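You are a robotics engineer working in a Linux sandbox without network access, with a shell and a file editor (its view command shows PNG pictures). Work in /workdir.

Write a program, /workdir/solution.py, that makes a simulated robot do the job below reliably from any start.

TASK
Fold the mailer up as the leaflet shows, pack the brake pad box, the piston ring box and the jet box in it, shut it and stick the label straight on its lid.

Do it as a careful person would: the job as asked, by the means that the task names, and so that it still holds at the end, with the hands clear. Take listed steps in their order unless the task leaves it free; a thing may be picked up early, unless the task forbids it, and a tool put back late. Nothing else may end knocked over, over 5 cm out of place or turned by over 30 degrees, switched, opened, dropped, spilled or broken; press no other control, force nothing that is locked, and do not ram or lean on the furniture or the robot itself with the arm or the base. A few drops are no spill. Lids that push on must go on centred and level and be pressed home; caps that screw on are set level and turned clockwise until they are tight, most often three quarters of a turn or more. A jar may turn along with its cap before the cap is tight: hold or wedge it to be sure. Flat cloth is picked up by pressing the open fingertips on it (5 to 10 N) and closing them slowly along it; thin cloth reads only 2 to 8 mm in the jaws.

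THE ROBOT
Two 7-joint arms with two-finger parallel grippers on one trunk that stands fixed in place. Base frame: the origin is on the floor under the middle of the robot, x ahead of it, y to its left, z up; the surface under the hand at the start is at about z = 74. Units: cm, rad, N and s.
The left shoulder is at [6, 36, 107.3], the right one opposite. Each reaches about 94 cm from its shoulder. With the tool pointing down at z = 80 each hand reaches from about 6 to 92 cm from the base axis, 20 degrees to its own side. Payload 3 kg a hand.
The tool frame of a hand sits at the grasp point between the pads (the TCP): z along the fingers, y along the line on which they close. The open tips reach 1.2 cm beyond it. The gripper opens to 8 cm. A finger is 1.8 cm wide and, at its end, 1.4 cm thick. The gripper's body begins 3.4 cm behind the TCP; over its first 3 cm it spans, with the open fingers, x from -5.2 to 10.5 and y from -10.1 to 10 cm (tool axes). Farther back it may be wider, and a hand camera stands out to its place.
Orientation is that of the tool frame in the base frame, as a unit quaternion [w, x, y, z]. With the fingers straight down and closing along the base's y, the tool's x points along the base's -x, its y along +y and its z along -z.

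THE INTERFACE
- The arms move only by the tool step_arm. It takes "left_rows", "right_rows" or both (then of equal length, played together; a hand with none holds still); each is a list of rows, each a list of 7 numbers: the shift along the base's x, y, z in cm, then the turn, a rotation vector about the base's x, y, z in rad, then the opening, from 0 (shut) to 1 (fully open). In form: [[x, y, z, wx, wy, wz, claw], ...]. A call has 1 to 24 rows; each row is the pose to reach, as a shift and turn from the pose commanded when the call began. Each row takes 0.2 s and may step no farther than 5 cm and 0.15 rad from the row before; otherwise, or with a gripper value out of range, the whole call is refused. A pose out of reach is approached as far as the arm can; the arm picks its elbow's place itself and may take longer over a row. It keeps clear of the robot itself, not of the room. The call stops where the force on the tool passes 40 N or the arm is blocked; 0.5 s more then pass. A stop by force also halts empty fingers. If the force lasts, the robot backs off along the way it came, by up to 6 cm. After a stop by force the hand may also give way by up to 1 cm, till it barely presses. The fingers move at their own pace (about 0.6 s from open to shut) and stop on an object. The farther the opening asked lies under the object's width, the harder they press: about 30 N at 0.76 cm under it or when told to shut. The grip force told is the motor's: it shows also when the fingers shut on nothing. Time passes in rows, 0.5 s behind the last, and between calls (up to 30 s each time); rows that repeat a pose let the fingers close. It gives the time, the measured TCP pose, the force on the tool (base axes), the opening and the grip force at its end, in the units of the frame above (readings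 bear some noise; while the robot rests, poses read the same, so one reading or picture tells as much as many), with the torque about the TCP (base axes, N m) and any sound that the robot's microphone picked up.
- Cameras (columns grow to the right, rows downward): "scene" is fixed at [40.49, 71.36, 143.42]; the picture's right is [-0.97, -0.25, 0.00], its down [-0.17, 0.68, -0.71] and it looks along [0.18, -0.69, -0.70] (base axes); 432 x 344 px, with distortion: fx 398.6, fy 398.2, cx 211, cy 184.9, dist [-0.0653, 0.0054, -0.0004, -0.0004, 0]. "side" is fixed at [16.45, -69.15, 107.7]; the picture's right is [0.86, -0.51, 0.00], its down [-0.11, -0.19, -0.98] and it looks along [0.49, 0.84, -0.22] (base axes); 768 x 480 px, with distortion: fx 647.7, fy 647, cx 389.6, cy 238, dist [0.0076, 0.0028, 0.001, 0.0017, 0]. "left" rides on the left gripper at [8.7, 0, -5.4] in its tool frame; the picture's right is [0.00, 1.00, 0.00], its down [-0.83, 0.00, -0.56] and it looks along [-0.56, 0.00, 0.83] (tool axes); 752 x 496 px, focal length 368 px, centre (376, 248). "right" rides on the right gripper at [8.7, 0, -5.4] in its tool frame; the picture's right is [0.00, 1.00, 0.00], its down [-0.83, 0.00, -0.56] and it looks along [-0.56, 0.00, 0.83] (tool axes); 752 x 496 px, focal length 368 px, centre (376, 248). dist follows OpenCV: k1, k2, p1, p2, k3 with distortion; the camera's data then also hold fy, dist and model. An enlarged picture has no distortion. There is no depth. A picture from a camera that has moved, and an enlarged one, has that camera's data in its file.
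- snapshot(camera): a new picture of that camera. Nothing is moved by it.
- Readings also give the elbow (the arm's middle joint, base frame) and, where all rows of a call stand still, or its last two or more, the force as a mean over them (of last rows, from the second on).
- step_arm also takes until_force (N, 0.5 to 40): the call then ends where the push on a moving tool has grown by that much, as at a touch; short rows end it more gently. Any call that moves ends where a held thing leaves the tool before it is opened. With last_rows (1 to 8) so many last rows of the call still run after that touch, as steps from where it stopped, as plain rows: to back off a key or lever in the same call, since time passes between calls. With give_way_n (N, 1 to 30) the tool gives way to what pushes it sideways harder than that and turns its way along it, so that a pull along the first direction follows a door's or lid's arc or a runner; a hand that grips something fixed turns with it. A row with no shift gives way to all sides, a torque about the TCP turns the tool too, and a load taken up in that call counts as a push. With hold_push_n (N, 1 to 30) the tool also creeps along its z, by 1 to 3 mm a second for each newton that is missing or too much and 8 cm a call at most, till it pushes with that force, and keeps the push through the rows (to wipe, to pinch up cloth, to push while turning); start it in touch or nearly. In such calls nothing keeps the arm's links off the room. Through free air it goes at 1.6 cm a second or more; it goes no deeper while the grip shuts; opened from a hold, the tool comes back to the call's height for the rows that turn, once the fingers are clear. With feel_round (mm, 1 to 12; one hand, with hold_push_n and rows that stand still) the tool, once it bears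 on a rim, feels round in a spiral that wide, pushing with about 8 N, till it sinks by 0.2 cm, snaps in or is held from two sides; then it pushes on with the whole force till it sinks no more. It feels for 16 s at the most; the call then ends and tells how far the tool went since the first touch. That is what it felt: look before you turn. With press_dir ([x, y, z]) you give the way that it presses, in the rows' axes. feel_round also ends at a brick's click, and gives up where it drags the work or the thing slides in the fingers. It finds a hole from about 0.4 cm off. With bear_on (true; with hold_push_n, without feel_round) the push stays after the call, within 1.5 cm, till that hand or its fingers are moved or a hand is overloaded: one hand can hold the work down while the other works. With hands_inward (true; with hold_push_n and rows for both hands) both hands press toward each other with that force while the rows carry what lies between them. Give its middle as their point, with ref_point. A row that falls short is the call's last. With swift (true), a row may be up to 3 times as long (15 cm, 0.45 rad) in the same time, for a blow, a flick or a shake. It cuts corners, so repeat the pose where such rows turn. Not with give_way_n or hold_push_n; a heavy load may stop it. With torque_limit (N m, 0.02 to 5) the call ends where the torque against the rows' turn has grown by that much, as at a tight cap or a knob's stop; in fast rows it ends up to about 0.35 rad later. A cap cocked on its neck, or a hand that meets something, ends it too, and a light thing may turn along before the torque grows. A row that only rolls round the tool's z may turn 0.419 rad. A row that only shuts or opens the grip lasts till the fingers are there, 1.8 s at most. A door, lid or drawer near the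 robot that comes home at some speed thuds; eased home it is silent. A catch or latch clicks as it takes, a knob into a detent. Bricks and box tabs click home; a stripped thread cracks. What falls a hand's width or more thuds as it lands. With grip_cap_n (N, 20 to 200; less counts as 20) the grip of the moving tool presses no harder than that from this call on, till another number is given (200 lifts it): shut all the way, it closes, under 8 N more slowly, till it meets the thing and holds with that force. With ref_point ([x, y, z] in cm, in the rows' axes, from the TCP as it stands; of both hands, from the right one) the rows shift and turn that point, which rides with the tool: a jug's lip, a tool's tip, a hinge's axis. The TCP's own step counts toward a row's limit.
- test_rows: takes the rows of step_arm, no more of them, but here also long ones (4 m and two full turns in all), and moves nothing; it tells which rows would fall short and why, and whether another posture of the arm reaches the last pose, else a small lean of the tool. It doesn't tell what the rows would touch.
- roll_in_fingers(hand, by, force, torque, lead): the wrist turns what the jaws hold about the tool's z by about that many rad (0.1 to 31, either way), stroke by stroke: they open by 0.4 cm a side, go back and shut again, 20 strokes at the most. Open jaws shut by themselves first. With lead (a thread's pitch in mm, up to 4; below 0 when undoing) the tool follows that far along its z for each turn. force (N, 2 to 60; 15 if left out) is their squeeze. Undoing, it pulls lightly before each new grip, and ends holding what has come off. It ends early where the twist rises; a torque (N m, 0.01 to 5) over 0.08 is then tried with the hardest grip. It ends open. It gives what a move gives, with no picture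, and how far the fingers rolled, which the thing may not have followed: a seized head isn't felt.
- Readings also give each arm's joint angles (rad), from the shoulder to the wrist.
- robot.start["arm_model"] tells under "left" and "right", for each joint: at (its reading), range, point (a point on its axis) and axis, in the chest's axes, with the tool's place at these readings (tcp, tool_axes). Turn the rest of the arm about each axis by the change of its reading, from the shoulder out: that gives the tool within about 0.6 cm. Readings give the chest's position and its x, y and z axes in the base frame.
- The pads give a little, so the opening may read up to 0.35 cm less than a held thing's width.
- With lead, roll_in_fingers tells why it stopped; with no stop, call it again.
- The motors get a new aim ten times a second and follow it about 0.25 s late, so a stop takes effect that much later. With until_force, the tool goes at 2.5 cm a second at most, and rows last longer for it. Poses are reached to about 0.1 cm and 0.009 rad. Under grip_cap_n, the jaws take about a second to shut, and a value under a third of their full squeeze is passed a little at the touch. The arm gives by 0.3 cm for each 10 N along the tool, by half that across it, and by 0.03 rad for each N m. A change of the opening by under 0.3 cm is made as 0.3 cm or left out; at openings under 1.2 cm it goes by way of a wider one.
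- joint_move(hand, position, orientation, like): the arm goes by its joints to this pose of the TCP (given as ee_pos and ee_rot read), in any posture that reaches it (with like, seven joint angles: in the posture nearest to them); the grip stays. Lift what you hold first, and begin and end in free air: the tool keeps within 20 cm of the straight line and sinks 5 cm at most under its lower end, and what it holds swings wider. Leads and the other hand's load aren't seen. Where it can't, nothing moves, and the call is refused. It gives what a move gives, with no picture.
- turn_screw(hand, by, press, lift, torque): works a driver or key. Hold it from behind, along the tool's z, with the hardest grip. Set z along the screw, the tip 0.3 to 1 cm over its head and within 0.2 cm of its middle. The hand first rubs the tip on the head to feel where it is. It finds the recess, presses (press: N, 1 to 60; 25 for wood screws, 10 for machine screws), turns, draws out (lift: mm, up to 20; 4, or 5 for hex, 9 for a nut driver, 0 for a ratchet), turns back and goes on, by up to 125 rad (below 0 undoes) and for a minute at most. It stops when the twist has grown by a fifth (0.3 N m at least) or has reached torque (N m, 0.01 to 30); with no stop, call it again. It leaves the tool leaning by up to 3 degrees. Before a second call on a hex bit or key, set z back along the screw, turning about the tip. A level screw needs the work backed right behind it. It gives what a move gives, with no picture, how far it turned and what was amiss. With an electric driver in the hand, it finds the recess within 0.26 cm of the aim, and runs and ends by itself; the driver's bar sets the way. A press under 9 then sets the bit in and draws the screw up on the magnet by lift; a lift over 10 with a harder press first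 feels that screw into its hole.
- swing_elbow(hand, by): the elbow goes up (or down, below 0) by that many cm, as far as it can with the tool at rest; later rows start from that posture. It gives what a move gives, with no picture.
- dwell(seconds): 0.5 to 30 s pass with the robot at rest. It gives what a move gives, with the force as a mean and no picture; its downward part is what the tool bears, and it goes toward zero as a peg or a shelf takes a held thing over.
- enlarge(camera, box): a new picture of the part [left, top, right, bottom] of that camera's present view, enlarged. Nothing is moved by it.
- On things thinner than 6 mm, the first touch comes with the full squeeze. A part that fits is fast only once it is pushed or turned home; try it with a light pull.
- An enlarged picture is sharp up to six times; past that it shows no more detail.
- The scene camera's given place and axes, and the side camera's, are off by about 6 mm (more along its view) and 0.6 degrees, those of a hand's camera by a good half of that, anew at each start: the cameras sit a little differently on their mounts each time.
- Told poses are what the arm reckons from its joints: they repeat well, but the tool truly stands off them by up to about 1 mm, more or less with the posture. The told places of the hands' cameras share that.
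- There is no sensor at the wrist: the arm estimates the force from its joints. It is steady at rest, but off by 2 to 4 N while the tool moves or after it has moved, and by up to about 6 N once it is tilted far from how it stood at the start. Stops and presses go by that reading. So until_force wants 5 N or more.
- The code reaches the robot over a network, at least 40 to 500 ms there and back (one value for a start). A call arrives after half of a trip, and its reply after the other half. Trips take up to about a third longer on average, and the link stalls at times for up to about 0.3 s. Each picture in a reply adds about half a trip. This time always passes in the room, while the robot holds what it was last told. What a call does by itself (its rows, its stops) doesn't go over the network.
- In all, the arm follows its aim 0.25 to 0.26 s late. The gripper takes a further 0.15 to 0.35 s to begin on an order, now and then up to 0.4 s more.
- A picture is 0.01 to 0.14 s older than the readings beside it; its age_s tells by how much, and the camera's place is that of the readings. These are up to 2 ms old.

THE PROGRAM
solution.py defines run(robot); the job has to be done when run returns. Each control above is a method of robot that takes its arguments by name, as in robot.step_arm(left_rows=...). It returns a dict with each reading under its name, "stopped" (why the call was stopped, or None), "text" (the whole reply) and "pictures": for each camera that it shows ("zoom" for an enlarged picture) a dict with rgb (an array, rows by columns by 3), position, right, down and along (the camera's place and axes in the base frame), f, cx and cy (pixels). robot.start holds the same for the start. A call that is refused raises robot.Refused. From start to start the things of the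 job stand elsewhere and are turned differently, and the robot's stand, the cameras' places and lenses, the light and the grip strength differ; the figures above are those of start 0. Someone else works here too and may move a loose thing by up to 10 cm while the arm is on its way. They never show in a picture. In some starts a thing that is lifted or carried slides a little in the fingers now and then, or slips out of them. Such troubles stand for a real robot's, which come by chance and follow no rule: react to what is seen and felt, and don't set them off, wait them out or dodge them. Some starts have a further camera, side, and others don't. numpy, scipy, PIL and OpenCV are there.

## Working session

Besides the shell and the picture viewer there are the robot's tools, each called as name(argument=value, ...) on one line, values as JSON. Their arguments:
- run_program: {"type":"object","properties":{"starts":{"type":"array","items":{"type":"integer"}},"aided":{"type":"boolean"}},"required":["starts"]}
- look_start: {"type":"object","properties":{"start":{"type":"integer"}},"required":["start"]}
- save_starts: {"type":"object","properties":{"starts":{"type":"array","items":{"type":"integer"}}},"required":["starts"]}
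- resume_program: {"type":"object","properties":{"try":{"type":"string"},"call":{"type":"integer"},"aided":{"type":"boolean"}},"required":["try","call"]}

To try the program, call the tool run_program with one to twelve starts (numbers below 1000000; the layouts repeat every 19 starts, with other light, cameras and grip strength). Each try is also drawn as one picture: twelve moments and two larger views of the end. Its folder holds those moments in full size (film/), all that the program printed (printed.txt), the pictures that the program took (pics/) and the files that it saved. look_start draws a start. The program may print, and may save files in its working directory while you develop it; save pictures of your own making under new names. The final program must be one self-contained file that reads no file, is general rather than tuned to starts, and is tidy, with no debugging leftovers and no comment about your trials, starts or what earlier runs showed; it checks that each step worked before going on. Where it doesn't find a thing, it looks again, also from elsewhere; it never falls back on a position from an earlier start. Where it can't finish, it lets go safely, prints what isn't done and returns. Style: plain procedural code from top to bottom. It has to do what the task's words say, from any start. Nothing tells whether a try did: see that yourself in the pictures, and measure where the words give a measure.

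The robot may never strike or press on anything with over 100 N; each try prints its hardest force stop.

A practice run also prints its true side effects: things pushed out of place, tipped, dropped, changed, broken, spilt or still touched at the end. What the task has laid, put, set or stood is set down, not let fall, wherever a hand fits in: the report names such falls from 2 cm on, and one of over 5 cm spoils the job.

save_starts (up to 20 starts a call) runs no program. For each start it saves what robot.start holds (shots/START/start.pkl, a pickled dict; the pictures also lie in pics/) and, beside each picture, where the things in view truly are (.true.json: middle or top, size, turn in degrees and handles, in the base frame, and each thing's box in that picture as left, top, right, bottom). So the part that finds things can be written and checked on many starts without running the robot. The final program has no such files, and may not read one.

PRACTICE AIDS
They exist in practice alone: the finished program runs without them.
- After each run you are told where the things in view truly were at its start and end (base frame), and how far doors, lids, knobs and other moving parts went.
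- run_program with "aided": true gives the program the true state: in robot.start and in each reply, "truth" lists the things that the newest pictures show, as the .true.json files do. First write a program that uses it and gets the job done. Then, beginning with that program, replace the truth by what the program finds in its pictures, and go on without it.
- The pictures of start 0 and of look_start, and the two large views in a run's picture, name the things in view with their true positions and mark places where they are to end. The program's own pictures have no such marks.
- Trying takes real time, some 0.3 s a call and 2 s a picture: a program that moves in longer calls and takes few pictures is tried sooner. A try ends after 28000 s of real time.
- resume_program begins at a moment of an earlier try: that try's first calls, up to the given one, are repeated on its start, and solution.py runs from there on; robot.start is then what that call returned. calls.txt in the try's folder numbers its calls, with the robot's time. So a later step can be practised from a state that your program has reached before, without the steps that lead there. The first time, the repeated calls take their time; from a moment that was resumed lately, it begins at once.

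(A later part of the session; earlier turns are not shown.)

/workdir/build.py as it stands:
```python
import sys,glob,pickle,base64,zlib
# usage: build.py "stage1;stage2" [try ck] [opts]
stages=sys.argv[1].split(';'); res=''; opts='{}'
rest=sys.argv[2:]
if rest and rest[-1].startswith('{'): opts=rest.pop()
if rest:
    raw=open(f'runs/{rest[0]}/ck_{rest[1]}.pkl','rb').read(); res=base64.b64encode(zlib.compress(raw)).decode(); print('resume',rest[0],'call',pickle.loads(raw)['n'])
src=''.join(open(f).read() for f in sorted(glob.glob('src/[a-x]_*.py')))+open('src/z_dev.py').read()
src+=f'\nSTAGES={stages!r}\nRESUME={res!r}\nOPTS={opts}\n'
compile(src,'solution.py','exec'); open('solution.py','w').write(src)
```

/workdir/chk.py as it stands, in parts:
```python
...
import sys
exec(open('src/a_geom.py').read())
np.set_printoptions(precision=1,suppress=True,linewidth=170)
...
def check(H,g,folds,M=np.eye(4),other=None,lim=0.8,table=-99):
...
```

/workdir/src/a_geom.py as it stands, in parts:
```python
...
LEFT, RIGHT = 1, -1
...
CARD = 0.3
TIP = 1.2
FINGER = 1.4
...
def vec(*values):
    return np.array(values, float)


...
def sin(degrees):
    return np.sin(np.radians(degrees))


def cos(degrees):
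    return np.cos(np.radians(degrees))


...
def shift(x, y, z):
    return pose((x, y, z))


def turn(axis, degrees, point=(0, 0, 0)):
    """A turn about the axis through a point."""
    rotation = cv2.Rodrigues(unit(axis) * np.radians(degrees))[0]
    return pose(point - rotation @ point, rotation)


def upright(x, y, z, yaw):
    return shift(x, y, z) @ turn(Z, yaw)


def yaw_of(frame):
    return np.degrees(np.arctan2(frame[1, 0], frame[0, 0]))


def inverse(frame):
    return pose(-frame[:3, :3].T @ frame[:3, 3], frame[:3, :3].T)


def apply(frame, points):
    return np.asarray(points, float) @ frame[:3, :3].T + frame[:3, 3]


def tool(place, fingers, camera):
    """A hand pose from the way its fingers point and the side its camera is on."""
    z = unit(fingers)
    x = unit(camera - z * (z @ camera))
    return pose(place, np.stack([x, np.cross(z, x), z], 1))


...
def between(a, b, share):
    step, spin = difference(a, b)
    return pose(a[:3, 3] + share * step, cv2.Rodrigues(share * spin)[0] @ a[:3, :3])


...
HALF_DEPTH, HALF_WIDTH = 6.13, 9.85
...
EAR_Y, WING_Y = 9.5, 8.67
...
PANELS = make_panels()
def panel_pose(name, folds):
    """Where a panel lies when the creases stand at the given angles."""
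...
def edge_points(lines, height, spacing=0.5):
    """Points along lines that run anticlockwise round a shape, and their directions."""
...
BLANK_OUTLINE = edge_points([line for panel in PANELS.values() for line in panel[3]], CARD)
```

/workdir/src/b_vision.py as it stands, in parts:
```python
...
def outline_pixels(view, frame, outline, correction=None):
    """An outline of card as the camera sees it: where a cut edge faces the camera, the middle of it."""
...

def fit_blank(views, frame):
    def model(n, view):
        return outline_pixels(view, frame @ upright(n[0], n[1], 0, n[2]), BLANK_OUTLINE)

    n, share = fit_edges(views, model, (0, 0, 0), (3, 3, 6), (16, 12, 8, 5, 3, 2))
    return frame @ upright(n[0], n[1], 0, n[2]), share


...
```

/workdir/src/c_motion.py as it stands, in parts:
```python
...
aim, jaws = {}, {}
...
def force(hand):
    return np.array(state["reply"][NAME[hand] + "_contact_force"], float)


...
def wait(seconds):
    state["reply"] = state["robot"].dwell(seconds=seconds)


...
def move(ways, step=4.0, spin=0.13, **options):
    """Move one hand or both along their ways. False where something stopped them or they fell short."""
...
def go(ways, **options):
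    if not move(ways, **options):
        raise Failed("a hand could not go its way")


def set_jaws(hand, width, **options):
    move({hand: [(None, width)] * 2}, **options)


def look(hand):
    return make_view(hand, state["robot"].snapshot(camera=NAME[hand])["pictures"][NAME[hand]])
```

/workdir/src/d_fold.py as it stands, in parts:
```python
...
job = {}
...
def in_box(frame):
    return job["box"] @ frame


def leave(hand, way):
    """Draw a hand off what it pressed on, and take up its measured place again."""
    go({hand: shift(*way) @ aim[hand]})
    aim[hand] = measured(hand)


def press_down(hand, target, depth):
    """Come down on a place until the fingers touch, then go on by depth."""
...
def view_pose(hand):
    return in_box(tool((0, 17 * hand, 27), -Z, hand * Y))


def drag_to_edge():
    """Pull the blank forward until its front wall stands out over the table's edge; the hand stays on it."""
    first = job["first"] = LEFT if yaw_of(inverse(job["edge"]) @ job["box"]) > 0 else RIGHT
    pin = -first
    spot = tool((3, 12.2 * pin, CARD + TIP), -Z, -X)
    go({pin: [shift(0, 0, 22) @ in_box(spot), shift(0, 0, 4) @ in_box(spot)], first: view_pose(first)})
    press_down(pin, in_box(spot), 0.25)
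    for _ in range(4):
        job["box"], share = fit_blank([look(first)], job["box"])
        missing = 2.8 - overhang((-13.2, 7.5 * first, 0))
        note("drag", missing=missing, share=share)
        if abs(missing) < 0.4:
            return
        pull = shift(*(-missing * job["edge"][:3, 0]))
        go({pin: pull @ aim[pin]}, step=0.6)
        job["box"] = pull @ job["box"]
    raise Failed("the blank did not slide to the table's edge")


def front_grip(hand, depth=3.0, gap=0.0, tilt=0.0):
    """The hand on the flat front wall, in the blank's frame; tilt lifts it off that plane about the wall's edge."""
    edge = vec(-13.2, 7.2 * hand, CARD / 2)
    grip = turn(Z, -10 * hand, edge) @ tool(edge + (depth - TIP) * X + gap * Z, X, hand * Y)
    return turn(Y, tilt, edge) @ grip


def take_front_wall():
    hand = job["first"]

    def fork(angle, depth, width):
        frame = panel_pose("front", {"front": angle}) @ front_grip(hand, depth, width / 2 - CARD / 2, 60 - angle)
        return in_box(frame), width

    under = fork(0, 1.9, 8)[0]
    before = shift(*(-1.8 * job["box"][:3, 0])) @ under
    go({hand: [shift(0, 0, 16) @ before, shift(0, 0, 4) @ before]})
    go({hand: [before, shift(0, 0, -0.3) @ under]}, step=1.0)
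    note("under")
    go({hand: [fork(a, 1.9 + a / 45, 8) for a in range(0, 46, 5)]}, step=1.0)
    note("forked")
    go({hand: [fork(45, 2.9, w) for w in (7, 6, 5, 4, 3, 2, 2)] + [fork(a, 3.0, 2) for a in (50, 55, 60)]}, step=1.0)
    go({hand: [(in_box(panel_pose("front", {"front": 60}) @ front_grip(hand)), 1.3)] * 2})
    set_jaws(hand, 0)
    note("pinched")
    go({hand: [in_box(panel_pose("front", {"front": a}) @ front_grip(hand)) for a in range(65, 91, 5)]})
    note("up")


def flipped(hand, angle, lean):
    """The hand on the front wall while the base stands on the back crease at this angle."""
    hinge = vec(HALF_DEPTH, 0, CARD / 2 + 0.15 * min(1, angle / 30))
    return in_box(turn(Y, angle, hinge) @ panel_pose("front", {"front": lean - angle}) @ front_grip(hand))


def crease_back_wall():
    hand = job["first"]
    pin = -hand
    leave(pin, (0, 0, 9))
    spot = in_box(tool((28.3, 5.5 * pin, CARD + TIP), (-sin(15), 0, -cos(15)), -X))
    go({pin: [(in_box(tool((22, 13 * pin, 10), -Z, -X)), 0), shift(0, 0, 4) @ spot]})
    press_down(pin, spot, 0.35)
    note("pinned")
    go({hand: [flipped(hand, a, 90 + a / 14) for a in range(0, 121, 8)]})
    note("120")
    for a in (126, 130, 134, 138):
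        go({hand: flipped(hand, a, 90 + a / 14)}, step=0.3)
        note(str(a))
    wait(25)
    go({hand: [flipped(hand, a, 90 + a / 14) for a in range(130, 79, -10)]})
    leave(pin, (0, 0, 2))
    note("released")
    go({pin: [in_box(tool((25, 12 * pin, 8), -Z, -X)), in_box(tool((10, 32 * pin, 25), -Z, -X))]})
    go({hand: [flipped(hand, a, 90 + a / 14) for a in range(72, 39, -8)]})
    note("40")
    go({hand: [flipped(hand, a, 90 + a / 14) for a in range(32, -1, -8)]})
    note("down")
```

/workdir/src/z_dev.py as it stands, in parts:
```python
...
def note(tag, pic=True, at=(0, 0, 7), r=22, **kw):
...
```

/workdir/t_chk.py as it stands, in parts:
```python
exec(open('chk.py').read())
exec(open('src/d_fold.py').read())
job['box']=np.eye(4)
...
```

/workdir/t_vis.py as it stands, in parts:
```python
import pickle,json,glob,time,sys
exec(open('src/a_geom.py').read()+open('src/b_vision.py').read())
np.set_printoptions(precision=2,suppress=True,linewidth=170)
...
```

```bash
cd /workdir; cat > src/x_exp.py <<'E'


def exp_drag():
    pin = RIGHT
    go({LEFT: view_pose(LEFT)})
    sign = -1
    for name, fingers, depth, step, extra in (("plain", -Z, 0.25, 0.3, {}), ("fast", -Z, 0.25, 3, {}), ("light", -Z, 0.0, 0.6, {}), ("hard", -Z, 0.6, 0.6, {}),
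                                      ("tilt+", (sin(20), 0, -cos(20)), 0.25, 0.6, {}), ("tilt-", (-sin(20), 0, -cos(20)), 0.25, 0.6, {}),
                                      ("side", (0, sin(12), -cos(12)), 0.25, 0.6, {}), ("side2", (0, -sin(12), -cos(12)), 0.25, 0.6, {})):
        f = vec(*fingers)
        spot = in_box(tool((2, -4, CARD + TIP + 0.9 * abs(f[0]) + 4.5 * abs(f[1])), f, -X))
        go({pin: shift(0, 0, 4) @ spot})
        press_down(pin, spot, depth)
        f0 = force(pin); before = job["box"].copy()
        go({pin: shift(3 * sign, 0, 0) @ aim[pin]}, step=step)
        f1 = force(pin)
        leave(pin, (0, 0, 3))
        job["box"], share = fit_blank([look(LEFT)], shift(2 * sign, 0, 0) @ job["box"])
        print(name, f0, f1, force(pin), job["box"][:3, 3] - before[:3, 3], round(yaw_of(job["box"]) - yaw_of(before), 1), round(share, 2))
        sign = -1 if job["box"][0, 3] > 47.5 else 1
E
python3 build.py "exp_drag" 014_start0 survey
```

```text
resume 014_start0 call 11
```

resume_program(try="014_start0", call=11)

```text
start 0: the program ran to its end; ended at 78 s after 58 calls; force stops 0; side effects: none; picture: runs/015_start0/film.png
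truly, at the start (base frame, cm): mailer middle [49.4, 1.0, 74.1], turned -87.0 degrees; brake pad box middle [58.8, 34.4, 74.9], turned -2.0 degrees; mailer inside top [49.8, 1.0, 74.3], turned -87.0 degrees; piston ring box middle [67.0, 32.9, 74.8], turned -112.0 degrees; jet box middle [69.6, 21.7, 74.8], turned -85.0 degrees; label middle [71.1, -24.0, 81.5], turned -107.0 degrees; label feeder middle [75.0, -25.2, 77.7], turned -107.0 degrees; mailer right back ear middle [59.6, -10.7, 74.1], turned to 0.0 degrees (shut 90.0, open 0.0); mailer right lid wing middle [69.3, -9.3, 74.1], turned to 0.0 degrees (shut 90.0, open 0.0); mailer right wall top middle [50.3, -16.3, 74.1], turned to 0.0 degrees (shut 90.0, open 0.0); mailer right outer wall middle [50.1, -12.4, 74.1], turned to 0.0 degrees (shut 90.0, open 0.0); mailer right inner wall middle [50.6, -20.1, 74.1], turned to 0.0 degrees (shut 90.0, open 0.0); mailer left inner wall middle [48.2, 22.0, 74.1], turned to 0.0 degrees (shut 90.0, open 0.0); mailer back wall middle [59.1, 1.5, 74.1], turned to -0.0 degrees (shut 90.0, open 0.0); mailer left wall top middle [48.4, 18.2, 74.1], turned to 0.0 degrees (shut 90.0, open 0.0); mailer lid middle [68.6, 2.0, 74.1], turned to -0.0 degrees (shut 90.0, open 0.0)
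truly, at the end (base frame, cm): mailer middle [45.6, 1.0, 74.2], turned -86.0 degrees; brake pad box middle [58.8, 34.4, 74.9], turned -2.0 degrees; mailer inside top [46.0, 1.0, 74.3], turned -86.0 degrees; piston ring box middle [67.0, 32.9, 74.8], turned -112.0 degrees; jet box middle [69.6, 21.7, 74.8], turned -85.0 degrees; label middle [71.1, -24.0, 81.5], turned -107.0 degrees; mailer back wall middle [55.3, 1.7, 74.2], turned to -0.0 degrees (shut 90.0, open 0.0); mailer right outer wall middle [46.6, -12.3, 74.2], turned to 0.0 degrees (shut 90.0, open 0.0); mailer right back ear middle [56.0, -10.5, 74.2], turned to 0.0 degrees (shut 90.0, open 0.0); mailer front wall middle [35.9, 0.3, 74.2], turned to 0.0 degrees (shut 90.0, open 0.0); mailer right wall top middle [46.8, -16.2, 74.2], turned to -0.0 degrees (shut 90.0, open 0.0); mailer right front ear middle [36.9, -11.9, 74.2], turned to 0.1 degrees (shut 90.0, open 0.0); mailer right inner wall middle [47.1, -20.0, 74.2], turned to 0.0 degrees (shut 90.0, open 0.0); mailer left outer wall middle [44.6, 14.4, 74.2], turned to 0.0 degrees (shut 90.0, open 0.0); mailer left back ear middle [54.2, 13.9, 74.2], turned to 0.0 degrees (shut 90.0, open 0.0); mailer lid middle [64.8, 2.4, 74.2], turned to -0.0 degrees (shut 90.0, open 0.0)
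truly, parts that move: mailer right back ear turns from 90 (shut) to 0 (open) degrees: 0 at the start, 0 to 0 on the way, 0 at the end; mailer right lid wing turns from 90 (shut) to 0 (open) degrees: 0 at the start, 0 to 0 on the way, 0 at the end; mailer right wall top turns from 90 (shut) to 0 (open) degrees: 0 at the start, 0 to 0 on the way, -0 at the end; mailer right outer wall turns from 90 (shut) to 0 (open) degrees: 0 at the start, 0 to 0 on the way, 0 at the end; mailer right inner wall turns from 90 (shut) to 0 (open) degrees: 0 at the start, 0 to 0 on the way, 0 at the end; mailer left inner wall turns from 90 (shut) to 0 (open) degrees: 0 at the start, 0 to 0 on the way, 0 at the end; mailer back wall turns from 90 (shut) to 0 (open) degrees: -0 at the start, -0 to -0 on the way, -0 at the end; mailer left wall top turns from 90 (shut) to 0 (open) degrees: 0 at the start, 0 to 0 on the way, 0 at the end
plain [-0.5 -1.7  5.4] [4.4 0.8 7.6] [ 1.7  0.8 -0.5] [-1.9  0.1  0. ] -0.7 1.0
fast [ 0.7 -0.8  4.9] [-1.8 -0.4  9.1] [ 1.  -0.6  0.4] [ 1.5 -0.   0. ] 0.6 1.0
light [1.6 1.  1.4] [ 2.8 -0.6 -0.2] [ 2.1  1.2 -0.7] [-0.1  0.   0. ] -0.2 1.0
hard [-3.6 -2.4 14. ] [ 5.5 -1.1 12.6] [ 0.8  0.3 -0.1] [-2.3  0.   0. ] -0.5 1.0
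tilt+ [-1.8 -1.4  4.7] [-3.1  0.   7. ] [ 0.1 -0.3  1. ] [1.4 0.  0. ] 1.0 0.99
tilt- [-1.4 -1.8  8.9] [ 4.8 -2.4  7.2] [ 1.7 -0.8 -0.1] [-1.4  0.   0. ] -0.6 1.0
side [ 1.4 -1.2  6. ] [-0.2 -1.4  4.8] [0.4 1.  0. ] [ 1.5 -0.   0. ] 1.2 1.0
side2 [-1.  -2.   5.6] [2.2 0.4 5. ] [ 1.9 -1.6  1. ] [-2.6 -0.1  0. ] 0.2 1.0
```

```bash
cd /workdir; echo > src/x_exp.py; python3 - <<'E'
s=open('src/d_fold.py').read()
s=s.replace("press_down(pin, in_box(spot), 0.25)\n    for _ in range(4):","press_down(pin, in_box(spot), 0.55)\n    for _ in range(7):")
s=s.replace("spot = tool((3, 12.2 * pin","spot = tool((4, 12.0 * pin")
s=s.replace('''        if abs(missing) < 0.4:
            return
        pull = shift(*(-missing * job["edge"][:3, 0]))
        go({pin: pull @ aim[pin]}, step=0.6)
        job["box"] = pull @ job["box"]
''','''        if missing < 0.3:
            return
        way = -min(missing, 4) * job["edge"][:3, 0]
        go({pin: shift(*(1.2 * way)) @ aim[pin]}, step=0.6)
        job["box"] = shift(*(0.9 * way)) @ job["box"]
''').replace('note("drag", missing','note("drag", pic=False, missing')
open('src/d_fold.py','w').write(s)
E
python3 build.py "drag_to_edge;take_front_wall;crease_back_wall" 014_start0 survey
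```

```text
resume 014_start0 call 11
```

resume_program(try="014_start0", call=11, aided=true)

```text
start 0: the program ran to its end; ended at 55 s after 36 calls; force stops 0; side effects: parcel front is still touched; picture: runs/016_start0/film.png
truly, at the start (base frame, cm): mailer middle [49.4, 1.0, 74.1], turned -87.0 degrees; brake pad box middle [58.8, 34.4, 74.9], turned -2.0 degrees; mailer inside top [49.8, 1.0, 74.3], turned -87.0 degrees; piston ring box middle [67.0, 32.9, 74.8], turned -112.0 degrees; jet box middle [69.6, 21.7, 74.8], turned -85.0 degrees; label middle [71.1, -24.0, 81.5], turned -107.0 degrees; label feeder middle [75.0, -25.2, 77.7], turned -107.0 degrees; mailer right back ear middle [59.6, -10.7, 74.1], turned to 0.0 degrees (shut 90.0, open 0.0); mailer right lid wing middle [69.3, -9.3, 74.1], turned to 0.0 degrees (shut 90.0, open 0.0); mailer right wall top middle [50.3, -16.3, 74.1], turned to 0.0 degrees (shut 90.0, open 0.0); mailer right outer wall middle [50.1, -12.4, 74.1], turned to 0.0 degrees (shut 90.0, open 0.0); mailer right inner wall middle [50.6, -20.1, 74.1], turned to 0.0 degrees (shut 90.0, open 0.0); mailer left inner wall middle [48.2, 22.0, 74.1], turned to 0.0 degrees (shut 90.0, open 0.0); mailer back wall middle [59.1, 1.5, 74.1], turned to -0.0 degrees (shut 90.0, open 0.0); mailer left wall top middle [48.4, 18.2, 74.1], turned to 0.0 degrees (shut 90.0, open 0.0); mailer lid middle [68.6, 2.0, 74.1], turned to -0.0 degrees (shut 90.0, open 0.0)
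truly, at the end (base frame, cm): mailer middle [60.5, 1.6, 80.3], turned -90.0 degrees; brake pad box middle [58.8, 34.4, 74.9], turned -2.0 degrees; mailer inside top [60.7, 1.6, 79.9], turned -90.0 degrees; piston ring box middle [67.0, 32.9, 74.8], turned -112.0 degrees; jet box middle [69.6, 21.7, 74.8], turned -85.0 degrees; label middle [71.1, -24.0, 81.5], turned -107.0 degrees; mailer left front ear middle [60.9, 13.8, 89.7], turned to 0.0 degrees (shut 90.0, open 0.0); mailer right lid wing middle [74.0, -9.8, 74.3], turned to 1.1 degrees (shut 90.0, open 0.0); mailer lid middle [74.0, 1.6, 74.3], turned to 1.2 degrees (shut 90.0, open 0.0); mailer front wall middle [61.0, 1.6, 89.8], turned to 17.9 degrees (shut 90.0, open 0.0); mailer tuck flap middle [83.2, 1.6, 74.4], turned to -1.0 degrees (shut 90.0, open 0.0); mailer back wall middle [64.5, 1.6, 74.1], turned to 86.3 degrees (shut 90.0, open 0.0); mailer right back ear middle [64.3, -10.7, 74.2], turned to 1.0 degrees (shut 90.0, open 0.0); mailer left outer wall middle [60.5, 15.0, 80.3], turned to -0.0 degrees (shut 90.0, open 0.0); mailer left wall top middle [60.5, 18.9, 80.3], turned to 0.0 degrees (shut 90.0, open 0.0); mailer right outer wall middle [60.5, -11.8, 80.3], turned to -0.0 degrees (shut 90.0, open 0.0)
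truly, parts that move: mailer right back ear turns from 90 (shut) to 0 (open) degrees: 0 at the start, 0 to 6.6 on the way, 1 at the end; mailer right lid wing turns from 90 (shut) to 0 (open) degrees: 0 at the start, 0 to 1.4 on the way, 1.1 at the end; mailer right wall top turns from 90 (shut) to 0 (open) degrees: 0 at the start, -0.6 to 0 on the way, -0.5 at the end; mailer right outer wall turns from 90 (shut) to 0 (open) degrees: 0 at the start, -0.1 to 7 on the way, -0 at the end; mailer right inner wall turns from 90 (shut) to 0 (open) degrees: 0 at the start, 0 to 0.4 on the way, 0.4 at the end; mailer left inner wall turns from 90 (shut) to 0 (open) degrees: 0 at the start, 0 to 0 on the way, -0 at the end; mailer back wall turns from 90 (shut) to 0 (open) degrees: -0 at the start, -0 to 86.3 on the way, 86.3 at the end; mailer left wall top turns from 90 (shut) to 0 (open) degrees: 0 at the start, 0 to 0 on the way, 0 at the end
[18] drag:  M=[ 0.1 -0.   0.2  0.1  0. ] | L[ 1  1 -2] 7.99 R[ 0 -3 11] 7.97 missing=2.94 share=1.0
[21] drag:  M=[ 0.1 -0.   0.2  0.   0. ] | L[ 1  1 -2] 7.99 R[ 7  0 12] 7.99 missing=0.77 share=1.0
[24] drag:  M=[ 0.1 -0.1  0.2  0.5  0. ] | L[ 1  1 -2] 7.99 R[ 6  1 11] 7.99 missing=0.15 share=1.0
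[27] under:  M=[ 0.  -0.1  0.2  0.5  0. ] | L[-1 -1  0] 7.99 R[ 3 -1 10] 7.99
[29] forked: B=3 F=15 Rbe=6 Ro=6 M=[ 0.3  0.   1.6 -1.5  7. ] | L[-6  2 -5] 7.99 R[ 2 -3 19] 7.97
[33] pinched: B=3 F=55 M=[-0.2  0.1  0.7 -0.5  3. ] | L[ 6 -7  0] 0.29 R[ 1  0 17] 7.99
[35] up: B=2 F=86 Rbe=2 Rfe=-7 Ro=2 M=[ 0.   0.1  0.7 -1.5  3. ] | L[-2 -4 -6] 0.29 R[ 1  1 18] 7.99
  #37  right hand out of reach, approached as far as the arm can: row 8 (row 8: the arm is stretched; short by 0.3 cm and 0.0 rad)
  #39  right hand out of reach, approached as far as the arm can: row 2 (row 2: the arm is stretched; short by 0.4 cm and 0.0 rad)
[41] pinned: B=3 F=85 M=[0.1 0.3 0.8 0.5 4. ] | L[ 0  0 -1] 0.29 R[ 0 -1  1] 0.00
[43] 120: B=78 F=23 M=[13.4  0.2  6.2 -0.5 78. ] | L[-4  0  6] 0.29 R[2 0 1] 0.00
[45] 126: B=83 F=19 M=[13.9  0.2  6.3 -0.5 83. ] | L[-4  1 20] 0.31 R[ 2 -1  0] 0.00
FAILED in crease_back_wall a hand could not go its way [531, 407]
[47] failed: B=86 F=18 M=[14.3  0.2  6.3 -0.5 86. ] | L[-3  2 31] 0.36 R[ 0 -1  0] 0.00
```

View /workdir/runs/016_start0/m0.jpg

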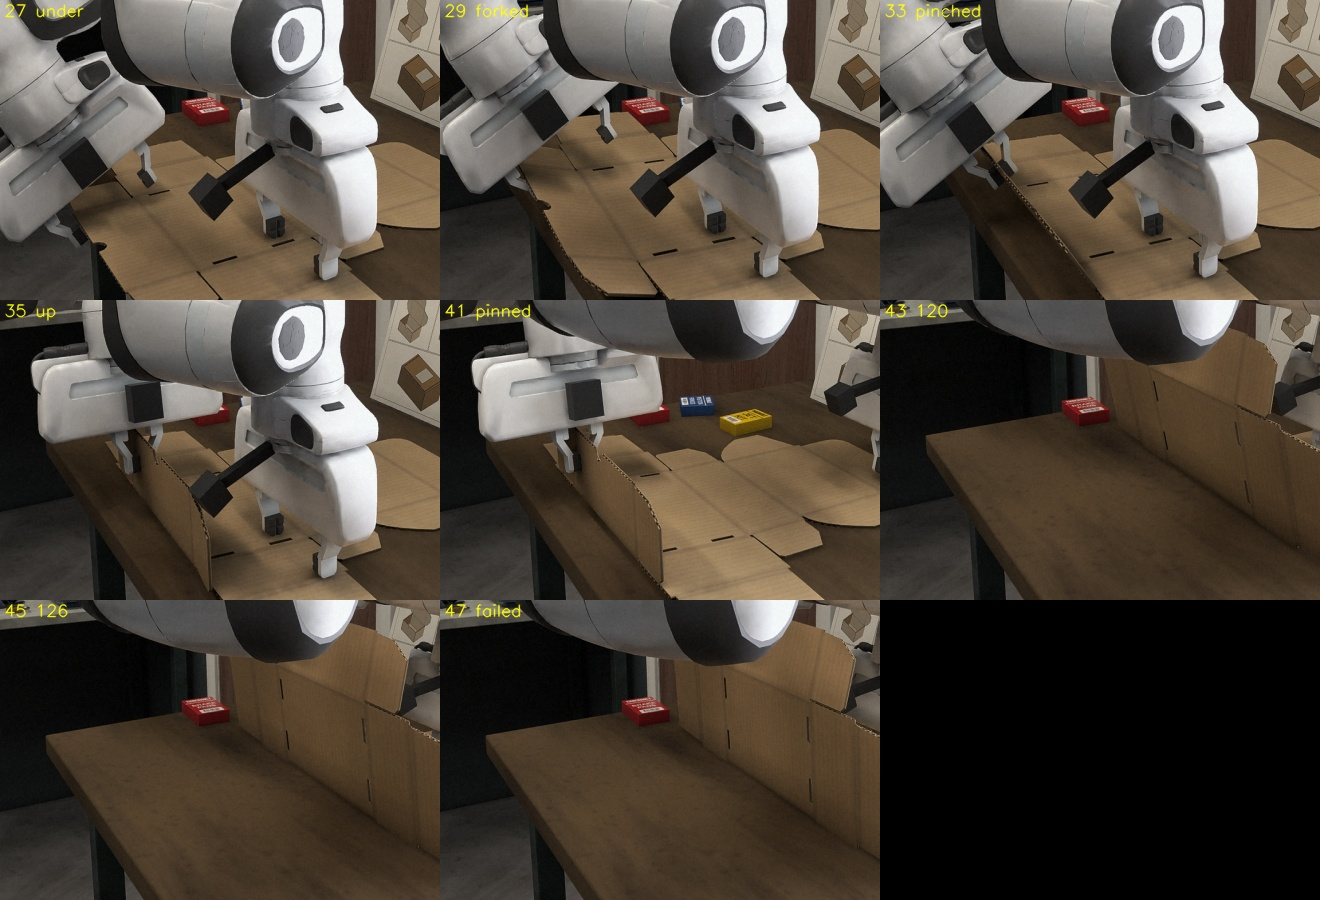

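```bash
cd /workdir; python3 - <<'E'
s=open('src/d_fold.py').read()
s=s.replace("spot = tool((4, 12.0 * pin, CARD + TIP), -Z, -X)","spot = tool((0.8, 12.0 * pin, CARD + 1.4), (-sin(28), 0, -cos(28)), -X)")
s=s.replace("fork(a, 1.9 + a / 45, 8) for a in range(0, 46, 5)","fork(a, 1.9 + max(0, a - 25) / 20, 8) for a in range(0, 46, 5)")
s=s.replace('''    leave(pin, (0, 0, 9))
    spot = in_box(tool((28.3, 5.5 * pin, CARD + TIP), (-sin(15), 0, -cos(15)), -X))
    go({pin: [(in_box(tool((22, 13 * pin, 10), -Z, -X)), 0), shift(0, 0, 4) @ spot]})
    press_down(pin, spot, 0.35)
''','''    leave(pin, (2, 0, 9))
    go({pin: (in_box(tool((6, 22 * pin, 22), -Z, -X)), 0)})
    inside = max(4.0, 37 - job["edge"][0, 3]) - HALF_DEPTH
    local = inverse(job["edge"]) @ job["box"]
    pulled = job["box"] @ shift((inside - local[0, 3]) / local[0, 0], 0, 0)
    go({hand: flipped(hand, 10, 90)})
    for job["box"] in (pulled, pulled @ turn(Z, -yaw_of(local))):
        go({hand: flipped(hand, 10, 90)}, step=1.5, spin=0.06)
    spot = in_box(tool((28.3, 5.5 * pin, CARD + TIP + 0.2), (-sin(15), 0, -cos(15)), -X))
    go({pin: [in_box(tool((22, 13 * pin, 14), -Z, -X)), shift(0, 0, 4) @ spot]})
    press_down(pin, spot, 0.55)
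''')
s=s.replace("range(0, 121, 8)]","range(16, 121, 8)]")
open('src/d_fold.py','w').write(s)
E
python3 build.py "drag_to_edge;take_front_wall;crease_back_wall" 014_start0 survey "{'cam':'scene'}"
```

```text
resume 014_start0 call 11
```

resume_program(try="014_start0", call=11, aided=true)

```text
start 0: the program ran to its end; ended at 97 s after 53 calls; force stops 0; side effects: parcel front is still touched; picture: runs/017_start0/film.png
truly, at the start (base frame, cm): mailer middle [49.4, 1.0, 74.1], turned -87.0 degrees; brake pad box middle [58.8, 34.4, 74.9], turned -2.0 degrees; mailer inside top [49.8, 1.0, 74.3], turned -87.0 degrees; piston ring box middle [67.0, 32.9, 74.8], turned -112.0 degrees; jet box middle [69.6, 21.7, 74.8], turned -85.0 degrees; label middle [71.1, -24.0, 81.5], turned -107.0 degrees; label feeder middle [75.0, -25.2, 77.7], turned -107.0 degrees; mailer right back ear middle [59.6, -10.7, 74.1], turned to 0.0 degrees (shut 90.0, open 0.0); mailer right lid wing middle [69.3, -9.3, 74.1], turned to 0.0 degrees (shut 90.0, open 0.0); mailer right wall top middle [50.3, -16.3, 74.1], turned to 0.0 degrees (shut 90.0, open 0.0); mailer right outer wall middle [50.1, -12.4, 74.1], turned to 0.0 degrees (shut 90.0, open 0.0); mailer right inner wall middle [50.6, -20.1, 74.1], turned to 0.0 degrees (shut 90.0, open 0.0); mailer left inner wall middle [48.2, 22.0, 74.1], turned to 0.0 degrees (shut 90.0, open 0.0); mailer back wall middle [59.1, 1.5, 74.1], turned to -0.0 degrees (shut 90.0, open 0.0); mailer left wall top middle [48.4, 18.2, 74.1], turned to 0.0 degrees (shut 90.0, open 0.0); mailer lid middle [68.6, 2.0, 74.1], turned to -0.0 degrees (shut 90.0, open 0.0)
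truly, at the end (base frame, cm): mailer middle [33.6, 1.5, 74.1], turned -90.0 degrees; brake pad box middle [58.8, 34.4, 74.9], turned -2.0 degrees; mailer inside top [34.0, 1.5, 74.3], turned -90.0 degrees; piston ring box middle [67.0, 32.9, 74.8], turned -112.0 degrees; jet box middle [69.6, 21.7, 74.8], turned -85.0 degrees; label middle [71.1, -24.0, 81.5], turned -107.0 degrees; mailer left front ear middle [27.4, 13.8, 77.5], turned to 0.0 degrees (shut 90.0, open 0.0); mailer front wall middle [27.4, 1.6, 77.6], turned to 89.0 degrees (shut 90.0, open 0.0); mailer left outer wall middle [33.7, 14.9, 74.2], turned to 0.4 degrees (shut 90.0, open 0.0); mailer left wall top middle [33.7, 18.8, 74.2], turned to 0.2 degrees (shut 90.0, open 0.0); mailer left back ear middle [41.3, 13.8, 77.3], turned to 0.0 degrees (shut 90.0, open 0.0); mailer back wall middle [41.4, 1.5, 77.4], turned to 63.1 degrees (shut 90.0, open 0.0); mailer left inner wall middle [33.7, 22.7, 74.2], turned to 0.2 degrees (shut 90.0, open 0.0); mailer right front ear middle [27.4, -10.7, 77.5], turned to 0.1 degrees (shut 90.0, open 0.0); mailer left lid wing middle [45.6, 12.9, 86.0], turned to 0.6 degrees (shut 90.0, open 0.0); mailer lid middle [45.6, 1.5, 86.0], turned to -0.0 degrees (shut 90.0, open 0.0)
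truly, parts that move: mailer right back ear turns from 90 (shut) to 0 (open) degrees: 0 at the start, 0 to 3.3 on the way, 1.1 at the end; mailer right lid wing turns from 90 (shut) to 0 (open) degrees: 0 at the start, 0 to 1.2 on the way, 1.2 at the end; mailer right wall top turns from 90 (shut) to 0 (open) degrees: 0 at the start, 0 to 0.2 on the way, 0.1 at the end; mailer right outer wall turns from 90 (shut) to 0 (open) degrees: 0 at the start, 0 to 3.5 on the way, 0 at the end; mailer right inner wall turns from 90 (shut) to 0 (open) degrees: 0 at the start, 0 to 0.1 on the way, 0.1 at the end; mailer left inner wall turns from 90 (shut) to 0 (open) degrees: 0 at the start, 0 to 0.2 on the way, 0.2 at the end; mailer back wall turns from 90 (shut) to 0 (open) degrees: -0 at the start, -0 to 135.2 on the way, 63.1 at the end; mailer left wall top turns from 90 (shut) to 0 (open) degrees: 0 at the start, 0 to 0.2 on the way, 0.2 at the end
[18] drag:  M=[0.1 0.  0.1 0.1 0. ] | L[1 1 0] 7.99 R[-3 -4 14] 7.99 missing=2.93 share=1.0
[21] drag:  M=[ 0.1 -0.   0.1  0.1  0. ] | L[1 1 0] 7.99 R[ 7  0 11] 7.99 missing=0.95 share=1.0
[24] drag:  M=[ 0.2 -0.   0.1 -0.2  0. ] | L[1 1 0] 7.99 R[7 0 8] 7.99 missing=0.14 share=1.0
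[27] under:  M=[ 0.1 -0.   0.1 -0.2  0. ] | L[-2 -2  0] 7.99 R[ 5  0 11] 7.99
[29] forked: F=30 Rbe=2 Ro=2 M=[ 1.  -0.1  0.5 -4.2  2. ] | L[-7  4 -2] 7.99 R[ 7 -1 12] 7.99
[33] pinched: F=58 M=[ 0.3  0.1  0.1 -2.2  0. ] | L[ 1 -3 -1] 0.31 R[ 4  0 14] 7.97
[35] up: F=88 M=[ 0.1  0.2  0.1 -2.2  0. ] | L[ 0 -4  2] 0.32 R[ 2  0 14] 7.97
[45] pinned: B=5 F=81 lid=3 M=[0.3 0.5 1.4 0.5 8. ] | L[ 1  0 -2] 0.29 R[-4 -4 14] 0.00
[47] 120: B=117 F=-18 M=[  9.5   0.5   5.7   0.5 117. ] | L[3 3 8] 0.29 R[ 4 -2 10] 0.00
[49] 126: B=123 F=-25 M=[ 10.1   0.5   5.3   0.5 123. ] | L[3 2 8] 0.29 R[ 4 -3 10] 0.00
[51] 130: B=127 F=-29 M=[ 10.5   0.5   5.1   0.5 127. ] | L[3 1 9] 0.29 R[ 3 -3 10] 0.00
[53] 134: B=131 F=-33 M=[ 10.8   0.5   4.8   0.5 132. ] | L[6 1 9] 0.29 R[ 4 -3 10] 0.00
[55] 138: B=135 F=-37 M=[ 11.1   0.5   4.5   0.5 136. ] | L[ 5  1 10] 0.29 R[ 3 -3 10] 0.00
[59] released: F=18 M=[ 5.3  0.5  6.2  0.5 78. ] | L[2 1 0] 0.29 R[1 0 1] 0.00
[62] 40: B=63 F=52 M=[ 1.6  0.5  4.1  0.5 39. ] | L[2 1 2] 0.29 R[1 1 0] 0.00
[64] down: B=63 F=89 M=[0.2 0.4 0.1 0.5 1. ] | L[1 0 2] 0.29 R[2 0 0] 0.00
```

```bash
cd /workdir; python3 - <<'E'
s=open('src/d_fold.py').read()
i=s.index('    note("pinned")')
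s=s[:i]+'''    go({hand: [flipped(hand, a, 90 + a / 14) for a in range(16, 137, 8)]})
    note("flipped")
    wait(20)
    go({hand: [flipped(hand, a, 90 + a / 14) for a in range(130, 79, -10)]})
    leave(pin, (0, 0, 2))
    go({pin: [in_box(tool((25, 12 * pin, 8), -Z, -X)), in_box(tool((10, 32 * pin, 25), -Z, -X))]})
    go({hand: [flipped(hand, a, 90 + a / 14) for a in range(72, 7, -8)]})
    job["box"] = job["edge"] @ shift(HALF_DEPTH + 1.2, apply(inverse(job["edge"]), job["box"][:3, 3])[1], 0)
    go({hand: [flipped(hand, 8, 90), flipped(hand, 0, 90)]}, step=1.5)
    go({hand: [in_box(panel_pose("front", {"front": a}) @ front_grip(hand)) for a in (80, 70, 60, 52)]})
    set_jaws(hand, 3)
    go({hand: aim[hand] @ shift(0, 0, -6)})
    go({h: (view_pose(h), 8) for h in (LEFT, RIGHT)})
    job["box"], share = fit_flat([look(LEFT), look(RIGHT)], job["box"], SIDE_OUTLINE)
    note("down", share=share)


def pin_side_wall(hand):
    spot = in_box(tool((0, 19.6 * hand, CARD + TIP), -Z, hand * Y))
    go({hand: [(shift(0, 0, 14) @ spot, 7.5), shift(0, 0, 3) @ spot]})
    press_down(hand, spot, 0.85)


def front_push(angle):
    """The left hand, shut, behind the front wall at this angle."""
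    tip = apply(panel_pose("front", {"front": angle}), (-HALF_DEPTH - 5.3, -2, 0))
    return in_box(tool(tip, (sin(30), 0, -cos(30)), Y) @ shift(0, -FINGER, -TIP))


def set_front_wall():
    pin_side_wall(RIGHT)
    before = shift(*(-3 * job["box"][:3, 0])) @ front_push(32)
    go({LEFT: [(shift(0, 0, 14) @ before, 0), before]})
    go({LEFT: [front_push(a) for a in range(32, 129, 6)]}, step=1.0)
    note("128")
    move({LEFT: shift(0.3, 0, -2.2) @ aim[LEFT]}, step=0.15, until_force=8)
    go({LEFT: shift(0, 0, -0.35) @ aim[LEFT]})
    note("stop")
    wait(30)
    note("held", pic=False)
    go({LEFT: [front_push(a) for a in range(125, 59, -5)]}, step=1.0)
    leave(LEFT, (0, 0, 6))
    note("set")


def front_ear_way(hand):
    """Poses and jaw widths that lead one finger round the front ear's crease while the other backs the wall."""
    way = []
    for angle in range(-30, 161, 10):
        x = -HALF_DEPTH + 3.8 * sin(angle) - 0.15 * cos(angle) - 2.0 * np.clip((100 - angle) / 50, 0, 1)
        y = EAR_Y + 3.8 * cos(angle) + 0.15 * sin(angle) + 0.9
        backing = -HALF_DEPTH - 0.15 - 1.3 * np.clip((150 - angle) / 30, 0, 1)
        width = max(3.0 if angle < 130 else 1.3, x - backing)
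        way.append((tool((x - width / 2, y * hand, 3.3 + TIP), -Z, hand * Y), width))
    return way + [(tool((-HALF_DEPTH + 0.15, 6.8 * hand, 3.3 + TIP), -Z, hand * Y), 1.3)]


def fold_front_ear(hand):
    way = [(in_box(p), width) for p, width in front_ear_way(hand)]
    go({hand: [(shift(0, 0, 9) @ way[0][0], way[0][1]), way[0]]})
    go({hand: way[:13]}, step=0.6)
    note("ear 90")
    go({hand: way[13:]}, step=0.3)
    set_jaws(hand, 0)
    note("ear squeezed")
    wait(3)
    go({hand: way[-1:-10:-1]}, step=0.4)
    go({hand: shift(*(2 * hand * job["box"][:3, 1])) @ aim[hand]})
    leave(hand, (0, 0, 9))
    note("ear set")


def from_side(hand, x, y, height=3.3):
    """A hand that comes in low from its side, with the middle between its fingertips at this place."""
    return tool((x, y * hand, height), (0, -hand * cos(28), -sin(28)), Z) @ shift(0, 0, -TIP)


def back_ear_way(hand):
    way = [(from_side(hand, 6.3, 20), 8), (from_side(hand, 6.3, 13.4), 8), (from_side(hand, 4.3, 13.4), 8), (from_side(hand, 4.0, 13.4), 6.5)]
    for angle in range(0, 126, 5):
        width = max(0.0, 5.2 - angle / 14)
        x = HALF_DEPTH - 3.7 * sin(angle) + 0.15 * cos(angle) - FINGER * np.clip((angle - 75) / 40, 0, 1)
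        y = EAR_Y + 3.7 * cos(angle) + 0.15 * sin(angle) + 0.3
        way.append((from_side(hand, x - width / 2, y), width))
    return way


def back_hold(hand):
    return from_side(hand, HALF_DEPTH - 0.15, 7.0)


def fold_back_ear(hand, behind):
    way = [(in_box(p), width) for p, width in back_ear_way(hand)]
    go({hand: [(in_box(shift(-3, 6 * hand, 9) @ from_side(hand, 6.3, 20)), 8), way[0], way[1]]})
    note("behind ear")
    go({hand: way[2:]}, step=0.6)
    note("pushed")
    wait(3)
    go({hand: [in_box(from_side(hand, 2, 11)), in_box(from_side(hand, 2, 15.5))]}, step=1.0)
    width = behind - 3.85
    go({hand: [(in_box(from_side(hand, behind - width / 2, 15.5)), width)] * 3})
    note("back")
    go({hand: in_box(from_side(hand, behind - width / 2, 7.0))}, step=0.6)
    note("in")
    go({hand: [(in_box(between(from_side(hand, behind - width / 2, 7.0), back_hold(hand), k / 8)), width + (1.3 - width) * k / 8) for k in range(1, 9)]})
    set_jaws(hand, 0)
    note("squeezed")
'''
open('src/d_fold.py','w').write(s)
s=open('src/b_vision.py').read()
s=s.replace('''def fit_blank(views, frame):
    def model(n, view):
        return outline_pixels(view, frame @ upright(n[0], n[1], 0, n[2]), BLANK_OUTLINE)
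''','''def fit_flat(views, frame, outline):
    """Fit the mailer's place on the table to the outline of parts that lie flat."""
    def model(n, view):
        return outline_pixels(view, frame @ upright(n[0], n[1], 0, n[2]), outline)
''')
open('src/b_vision.py','w').write(s)
s=open('src/d_fold.py').read().replace('fit_blank([look(first)], job["box"])','fit_flat([look(first)], job["box"], BLANK_OUTLINE)'); open('src/d_fold.py','w').write(s)
open('src/a_geom.py','a').write('''SIDE_OUTLINE = edge_points([line for part in ("outer", "inner") for side in (LEFT, RIGHT)
                            for line in PANELS[part, side][3]], CARD)
''')
E
cat > t_chk.py <<'E'
exec(open('chk.py').read())
exec(open('src/d_fold.py').read())
job['box']=np.eye(4)
pin=tool((0,-19.6,1.5),-Z,-Y)
for a in (32,60,90,128,138):
    f={'front':max(a,45),'back':65}; print(a,check(front_push(a),0,f,other=(pin,7.5),table=-7.3),'|',check(pin,7.5,f,lim=.6).count('ear'))
for i,(H,w) in enumerate(front_ear_way(1)):
    a=min(175,-30+10*i)
    if i%3==0 or i>18: print(a,'%.1f'%w,check(H,w,{'front':90,'back':65,('front ear',1):max(0,a)},lim=.5))
for i,(H,w) in enumerate(back_ear_way(1)):
    a=max(0,5*(i-4))
    if i<4 or i%5==4: print(i,a,'%.1f'%w,check(H,w,{'front':84,'back':65 if i<3 else 88,('front ear',1):95,('back ear',1):a},lim=.6))
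for y,a,b in ((11,60,65),(9.8,90,65),(7,130,65),(7,135,75)): print(y,check(from_side(1,6.6,y),5.5,{'front':84,'back':b,('front ear',1):95,('back ear',1):a},lim=.9))
for l in (0,-20,-30): print(l,check(back_hold(1),.6,{'front':84,'back':90,'lid':l,('front ear',1):95,('back ear',1):175},lim=.9))
E
python3 t_chk.py
```

```text
32 f+/front=0.0 hands=9.0 | 0
60 f+/front=-0.0 hands=8.4 | 0
90 f+/front=0.1 hands=7.8 | 0
128 f+/front=0.1 f-/front=0.5 hands=6.0 | 0
138 f+/front=0.0 f-/front=0.3 hands=5.8 | 0
-30 3.0 
0 3.0 f+/Lfrontear=-0.4
30 3.0 f+/Lfrontear=-0.3
60 3.1 f+/Lfrontear=-0.4
90 4.8 f+/Lfrontear=-0.1
120 4.8 f+/Lfrontear=0.0
150 2.2 f+/Lfrontear=0.1 f-/front=0.0
160 1.6 f+/Lfrontear=0.1 f-/front=0.0
170 1.3 f+/Lfrontear=0.0 f-/front=0.3
0 0 8.0 
1 0 8.0 
2 0 8.0 f-/Lbackear=-0.2
3 0 6.5 cam/Lwing=0.2
4 0 5.2 cam/Lwing=0.5 f-/Lbackear=-0.2
9 25 3.4 f-/Lbackear=-0.1
14 50 1.6 f+/Lbackear=-0.0 f-/Lbackear=-0.1
19 75 0.0 f+/Lbackear=-0.2 f-/Lbackear=-0.1
24 100 0.0 f+/Lbackear=0.1 f-/Lbackear=-0.1
29 125 0.0 body/Lwing=0.2 f+/Lfrontear=0.3 f-/Lbackear=0.0
11 f+/Lbackear=-0.8
9.8 f+/Lbackear=-0.2
7 body/back=0.7 body/Lfrontear=0.8 body/Lbackear=0.8 body/Lwing=-0.8 wrist/Lwing=0.3 f+/Lbackear=0.0 f-/back=0.6 f-/Lbackear=0.6 f-/Lwing=0.7
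7 body/back=0.5 body/Lfrontear=0.8 body/Lbackear=0.6 body/Lwing=-0.5 cam/lid=0.3 cam/Lwing=0.4 wrist/Lwing=-0.2 f+/Lbackear=0.1
0 body/back=0.4 body/Lfrontear=0.7 body/Lbackear=0.5 body/Lwing=-0.3 cam/lid=-1.8 cam/Lwing=-1.8 wrist/Lwing=-0.2 f+/back=0.3 f+/Lbackear=0.1 f-/back=-0.0 f-/Lbackear=-0.0
-20 body/back=0.4 body/Lfrontear=0.7 body/Lbackear=0.5 body/Lwing=-0.3 cam/lid=-0.4 cam/Lwing=-0.3 wrist/Lwing=-0.2 f+/back=0.3 f+/Lbackear=0.1 f-/back=-0.0 f-/Lbackear=-0.0
-30 body/back=0.4 body/Lfrontear=0.7 body/Lbackear=0.5 body/Lwing=-0.4 cam/lid=0.4 cam/Lwing=0.0 wrist/Lwing=-0.2 f+/back=0.3 f+/Lbackear=0.1 f-/back=-0.0 f-/Lbackear=-0.0
```

```bash
cd /workdir; cat > t_chk.py <<'E'
exec(open('chk.py').read())
for p in (16,19,22,25):
  for h in (2.9,3.3):
    for y in (7.0,):
      H=tool((5.98,y,h),(0,-cos(p),-sin(p)),Z)@shift(0,0,-TIP)
      print(p,h,y,check(H,.6,{'front':84,'back':90,'lid':-25,('front ear',1):95,('back ear',1):175},lim=1.0).split('f+')[0])
E
python3 t_chk.py
```

```text
16 2.9 7.0 cam/lid=0.5 cam/Lwing=-0.3 bbox/Louter=-0.3 bbox/Ltop=0.0 bbox/Linner=0.2 bbox/table=-0.1 
16 3.3 7.0 body/Lwing=1.0 cam/lid=0.6 cam/Lwing=-0.2 bbox/Louter=0.1 bbox/Ltop=0.4 bbox/Linner=0.6 bbox/table=0.3 
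19 2.9 7.0 body/Lwing=1.0 cam/lid=0.2 cam/Lwing=-0.2 bbox/Louter=0.1 bbox/Ltop=0.5 bbox/Linner=0.7 bbox/table=0.4 
19 3.3 7.0 body/Lwing=0.6 cam/lid=0.3 cam/Lwing=-0.2 bbox/Louter=0.5 bbox/Ltop=0.9 bbox/table=0.8 
22 2.9 7.0 body/back=0.8 body/Lbackear=0.8 body/Lwing=0.6 cam/lid=-0.1 cam/Lwing=-0.2 bbox/Louter=0.6 bbox/Ltop=0.9 bbox/table=0.9 wrist/Lwing=0.9 
22 3.3 7.0 body/back=0.8 body/Lbackear=0.8 body/Lwing=0.3 cam/lid=-0.1 cam/Lwing=-0.2 bbox/Louter=1.0 bbox/table=1.3 wrist/Lwing=0.8 
25 2.9 7.0 body/back=0.6 body/Lfrontear=0.9 body/Lbackear=0.6 body/Lwing=0.3 cam/lid=-0.2 cam/Lwing=-0.3 bbox/table=1.3 wrist/Lwing=0.3 
25 3.3 7.0 body/back=0.6 body/Lfrontear=0.9 body/Lbackear=0.6 body/Lwing=-0.1 cam/lid=-0.1 cam/Lwing=-0.2 wrist/Lwing=0.3 
```

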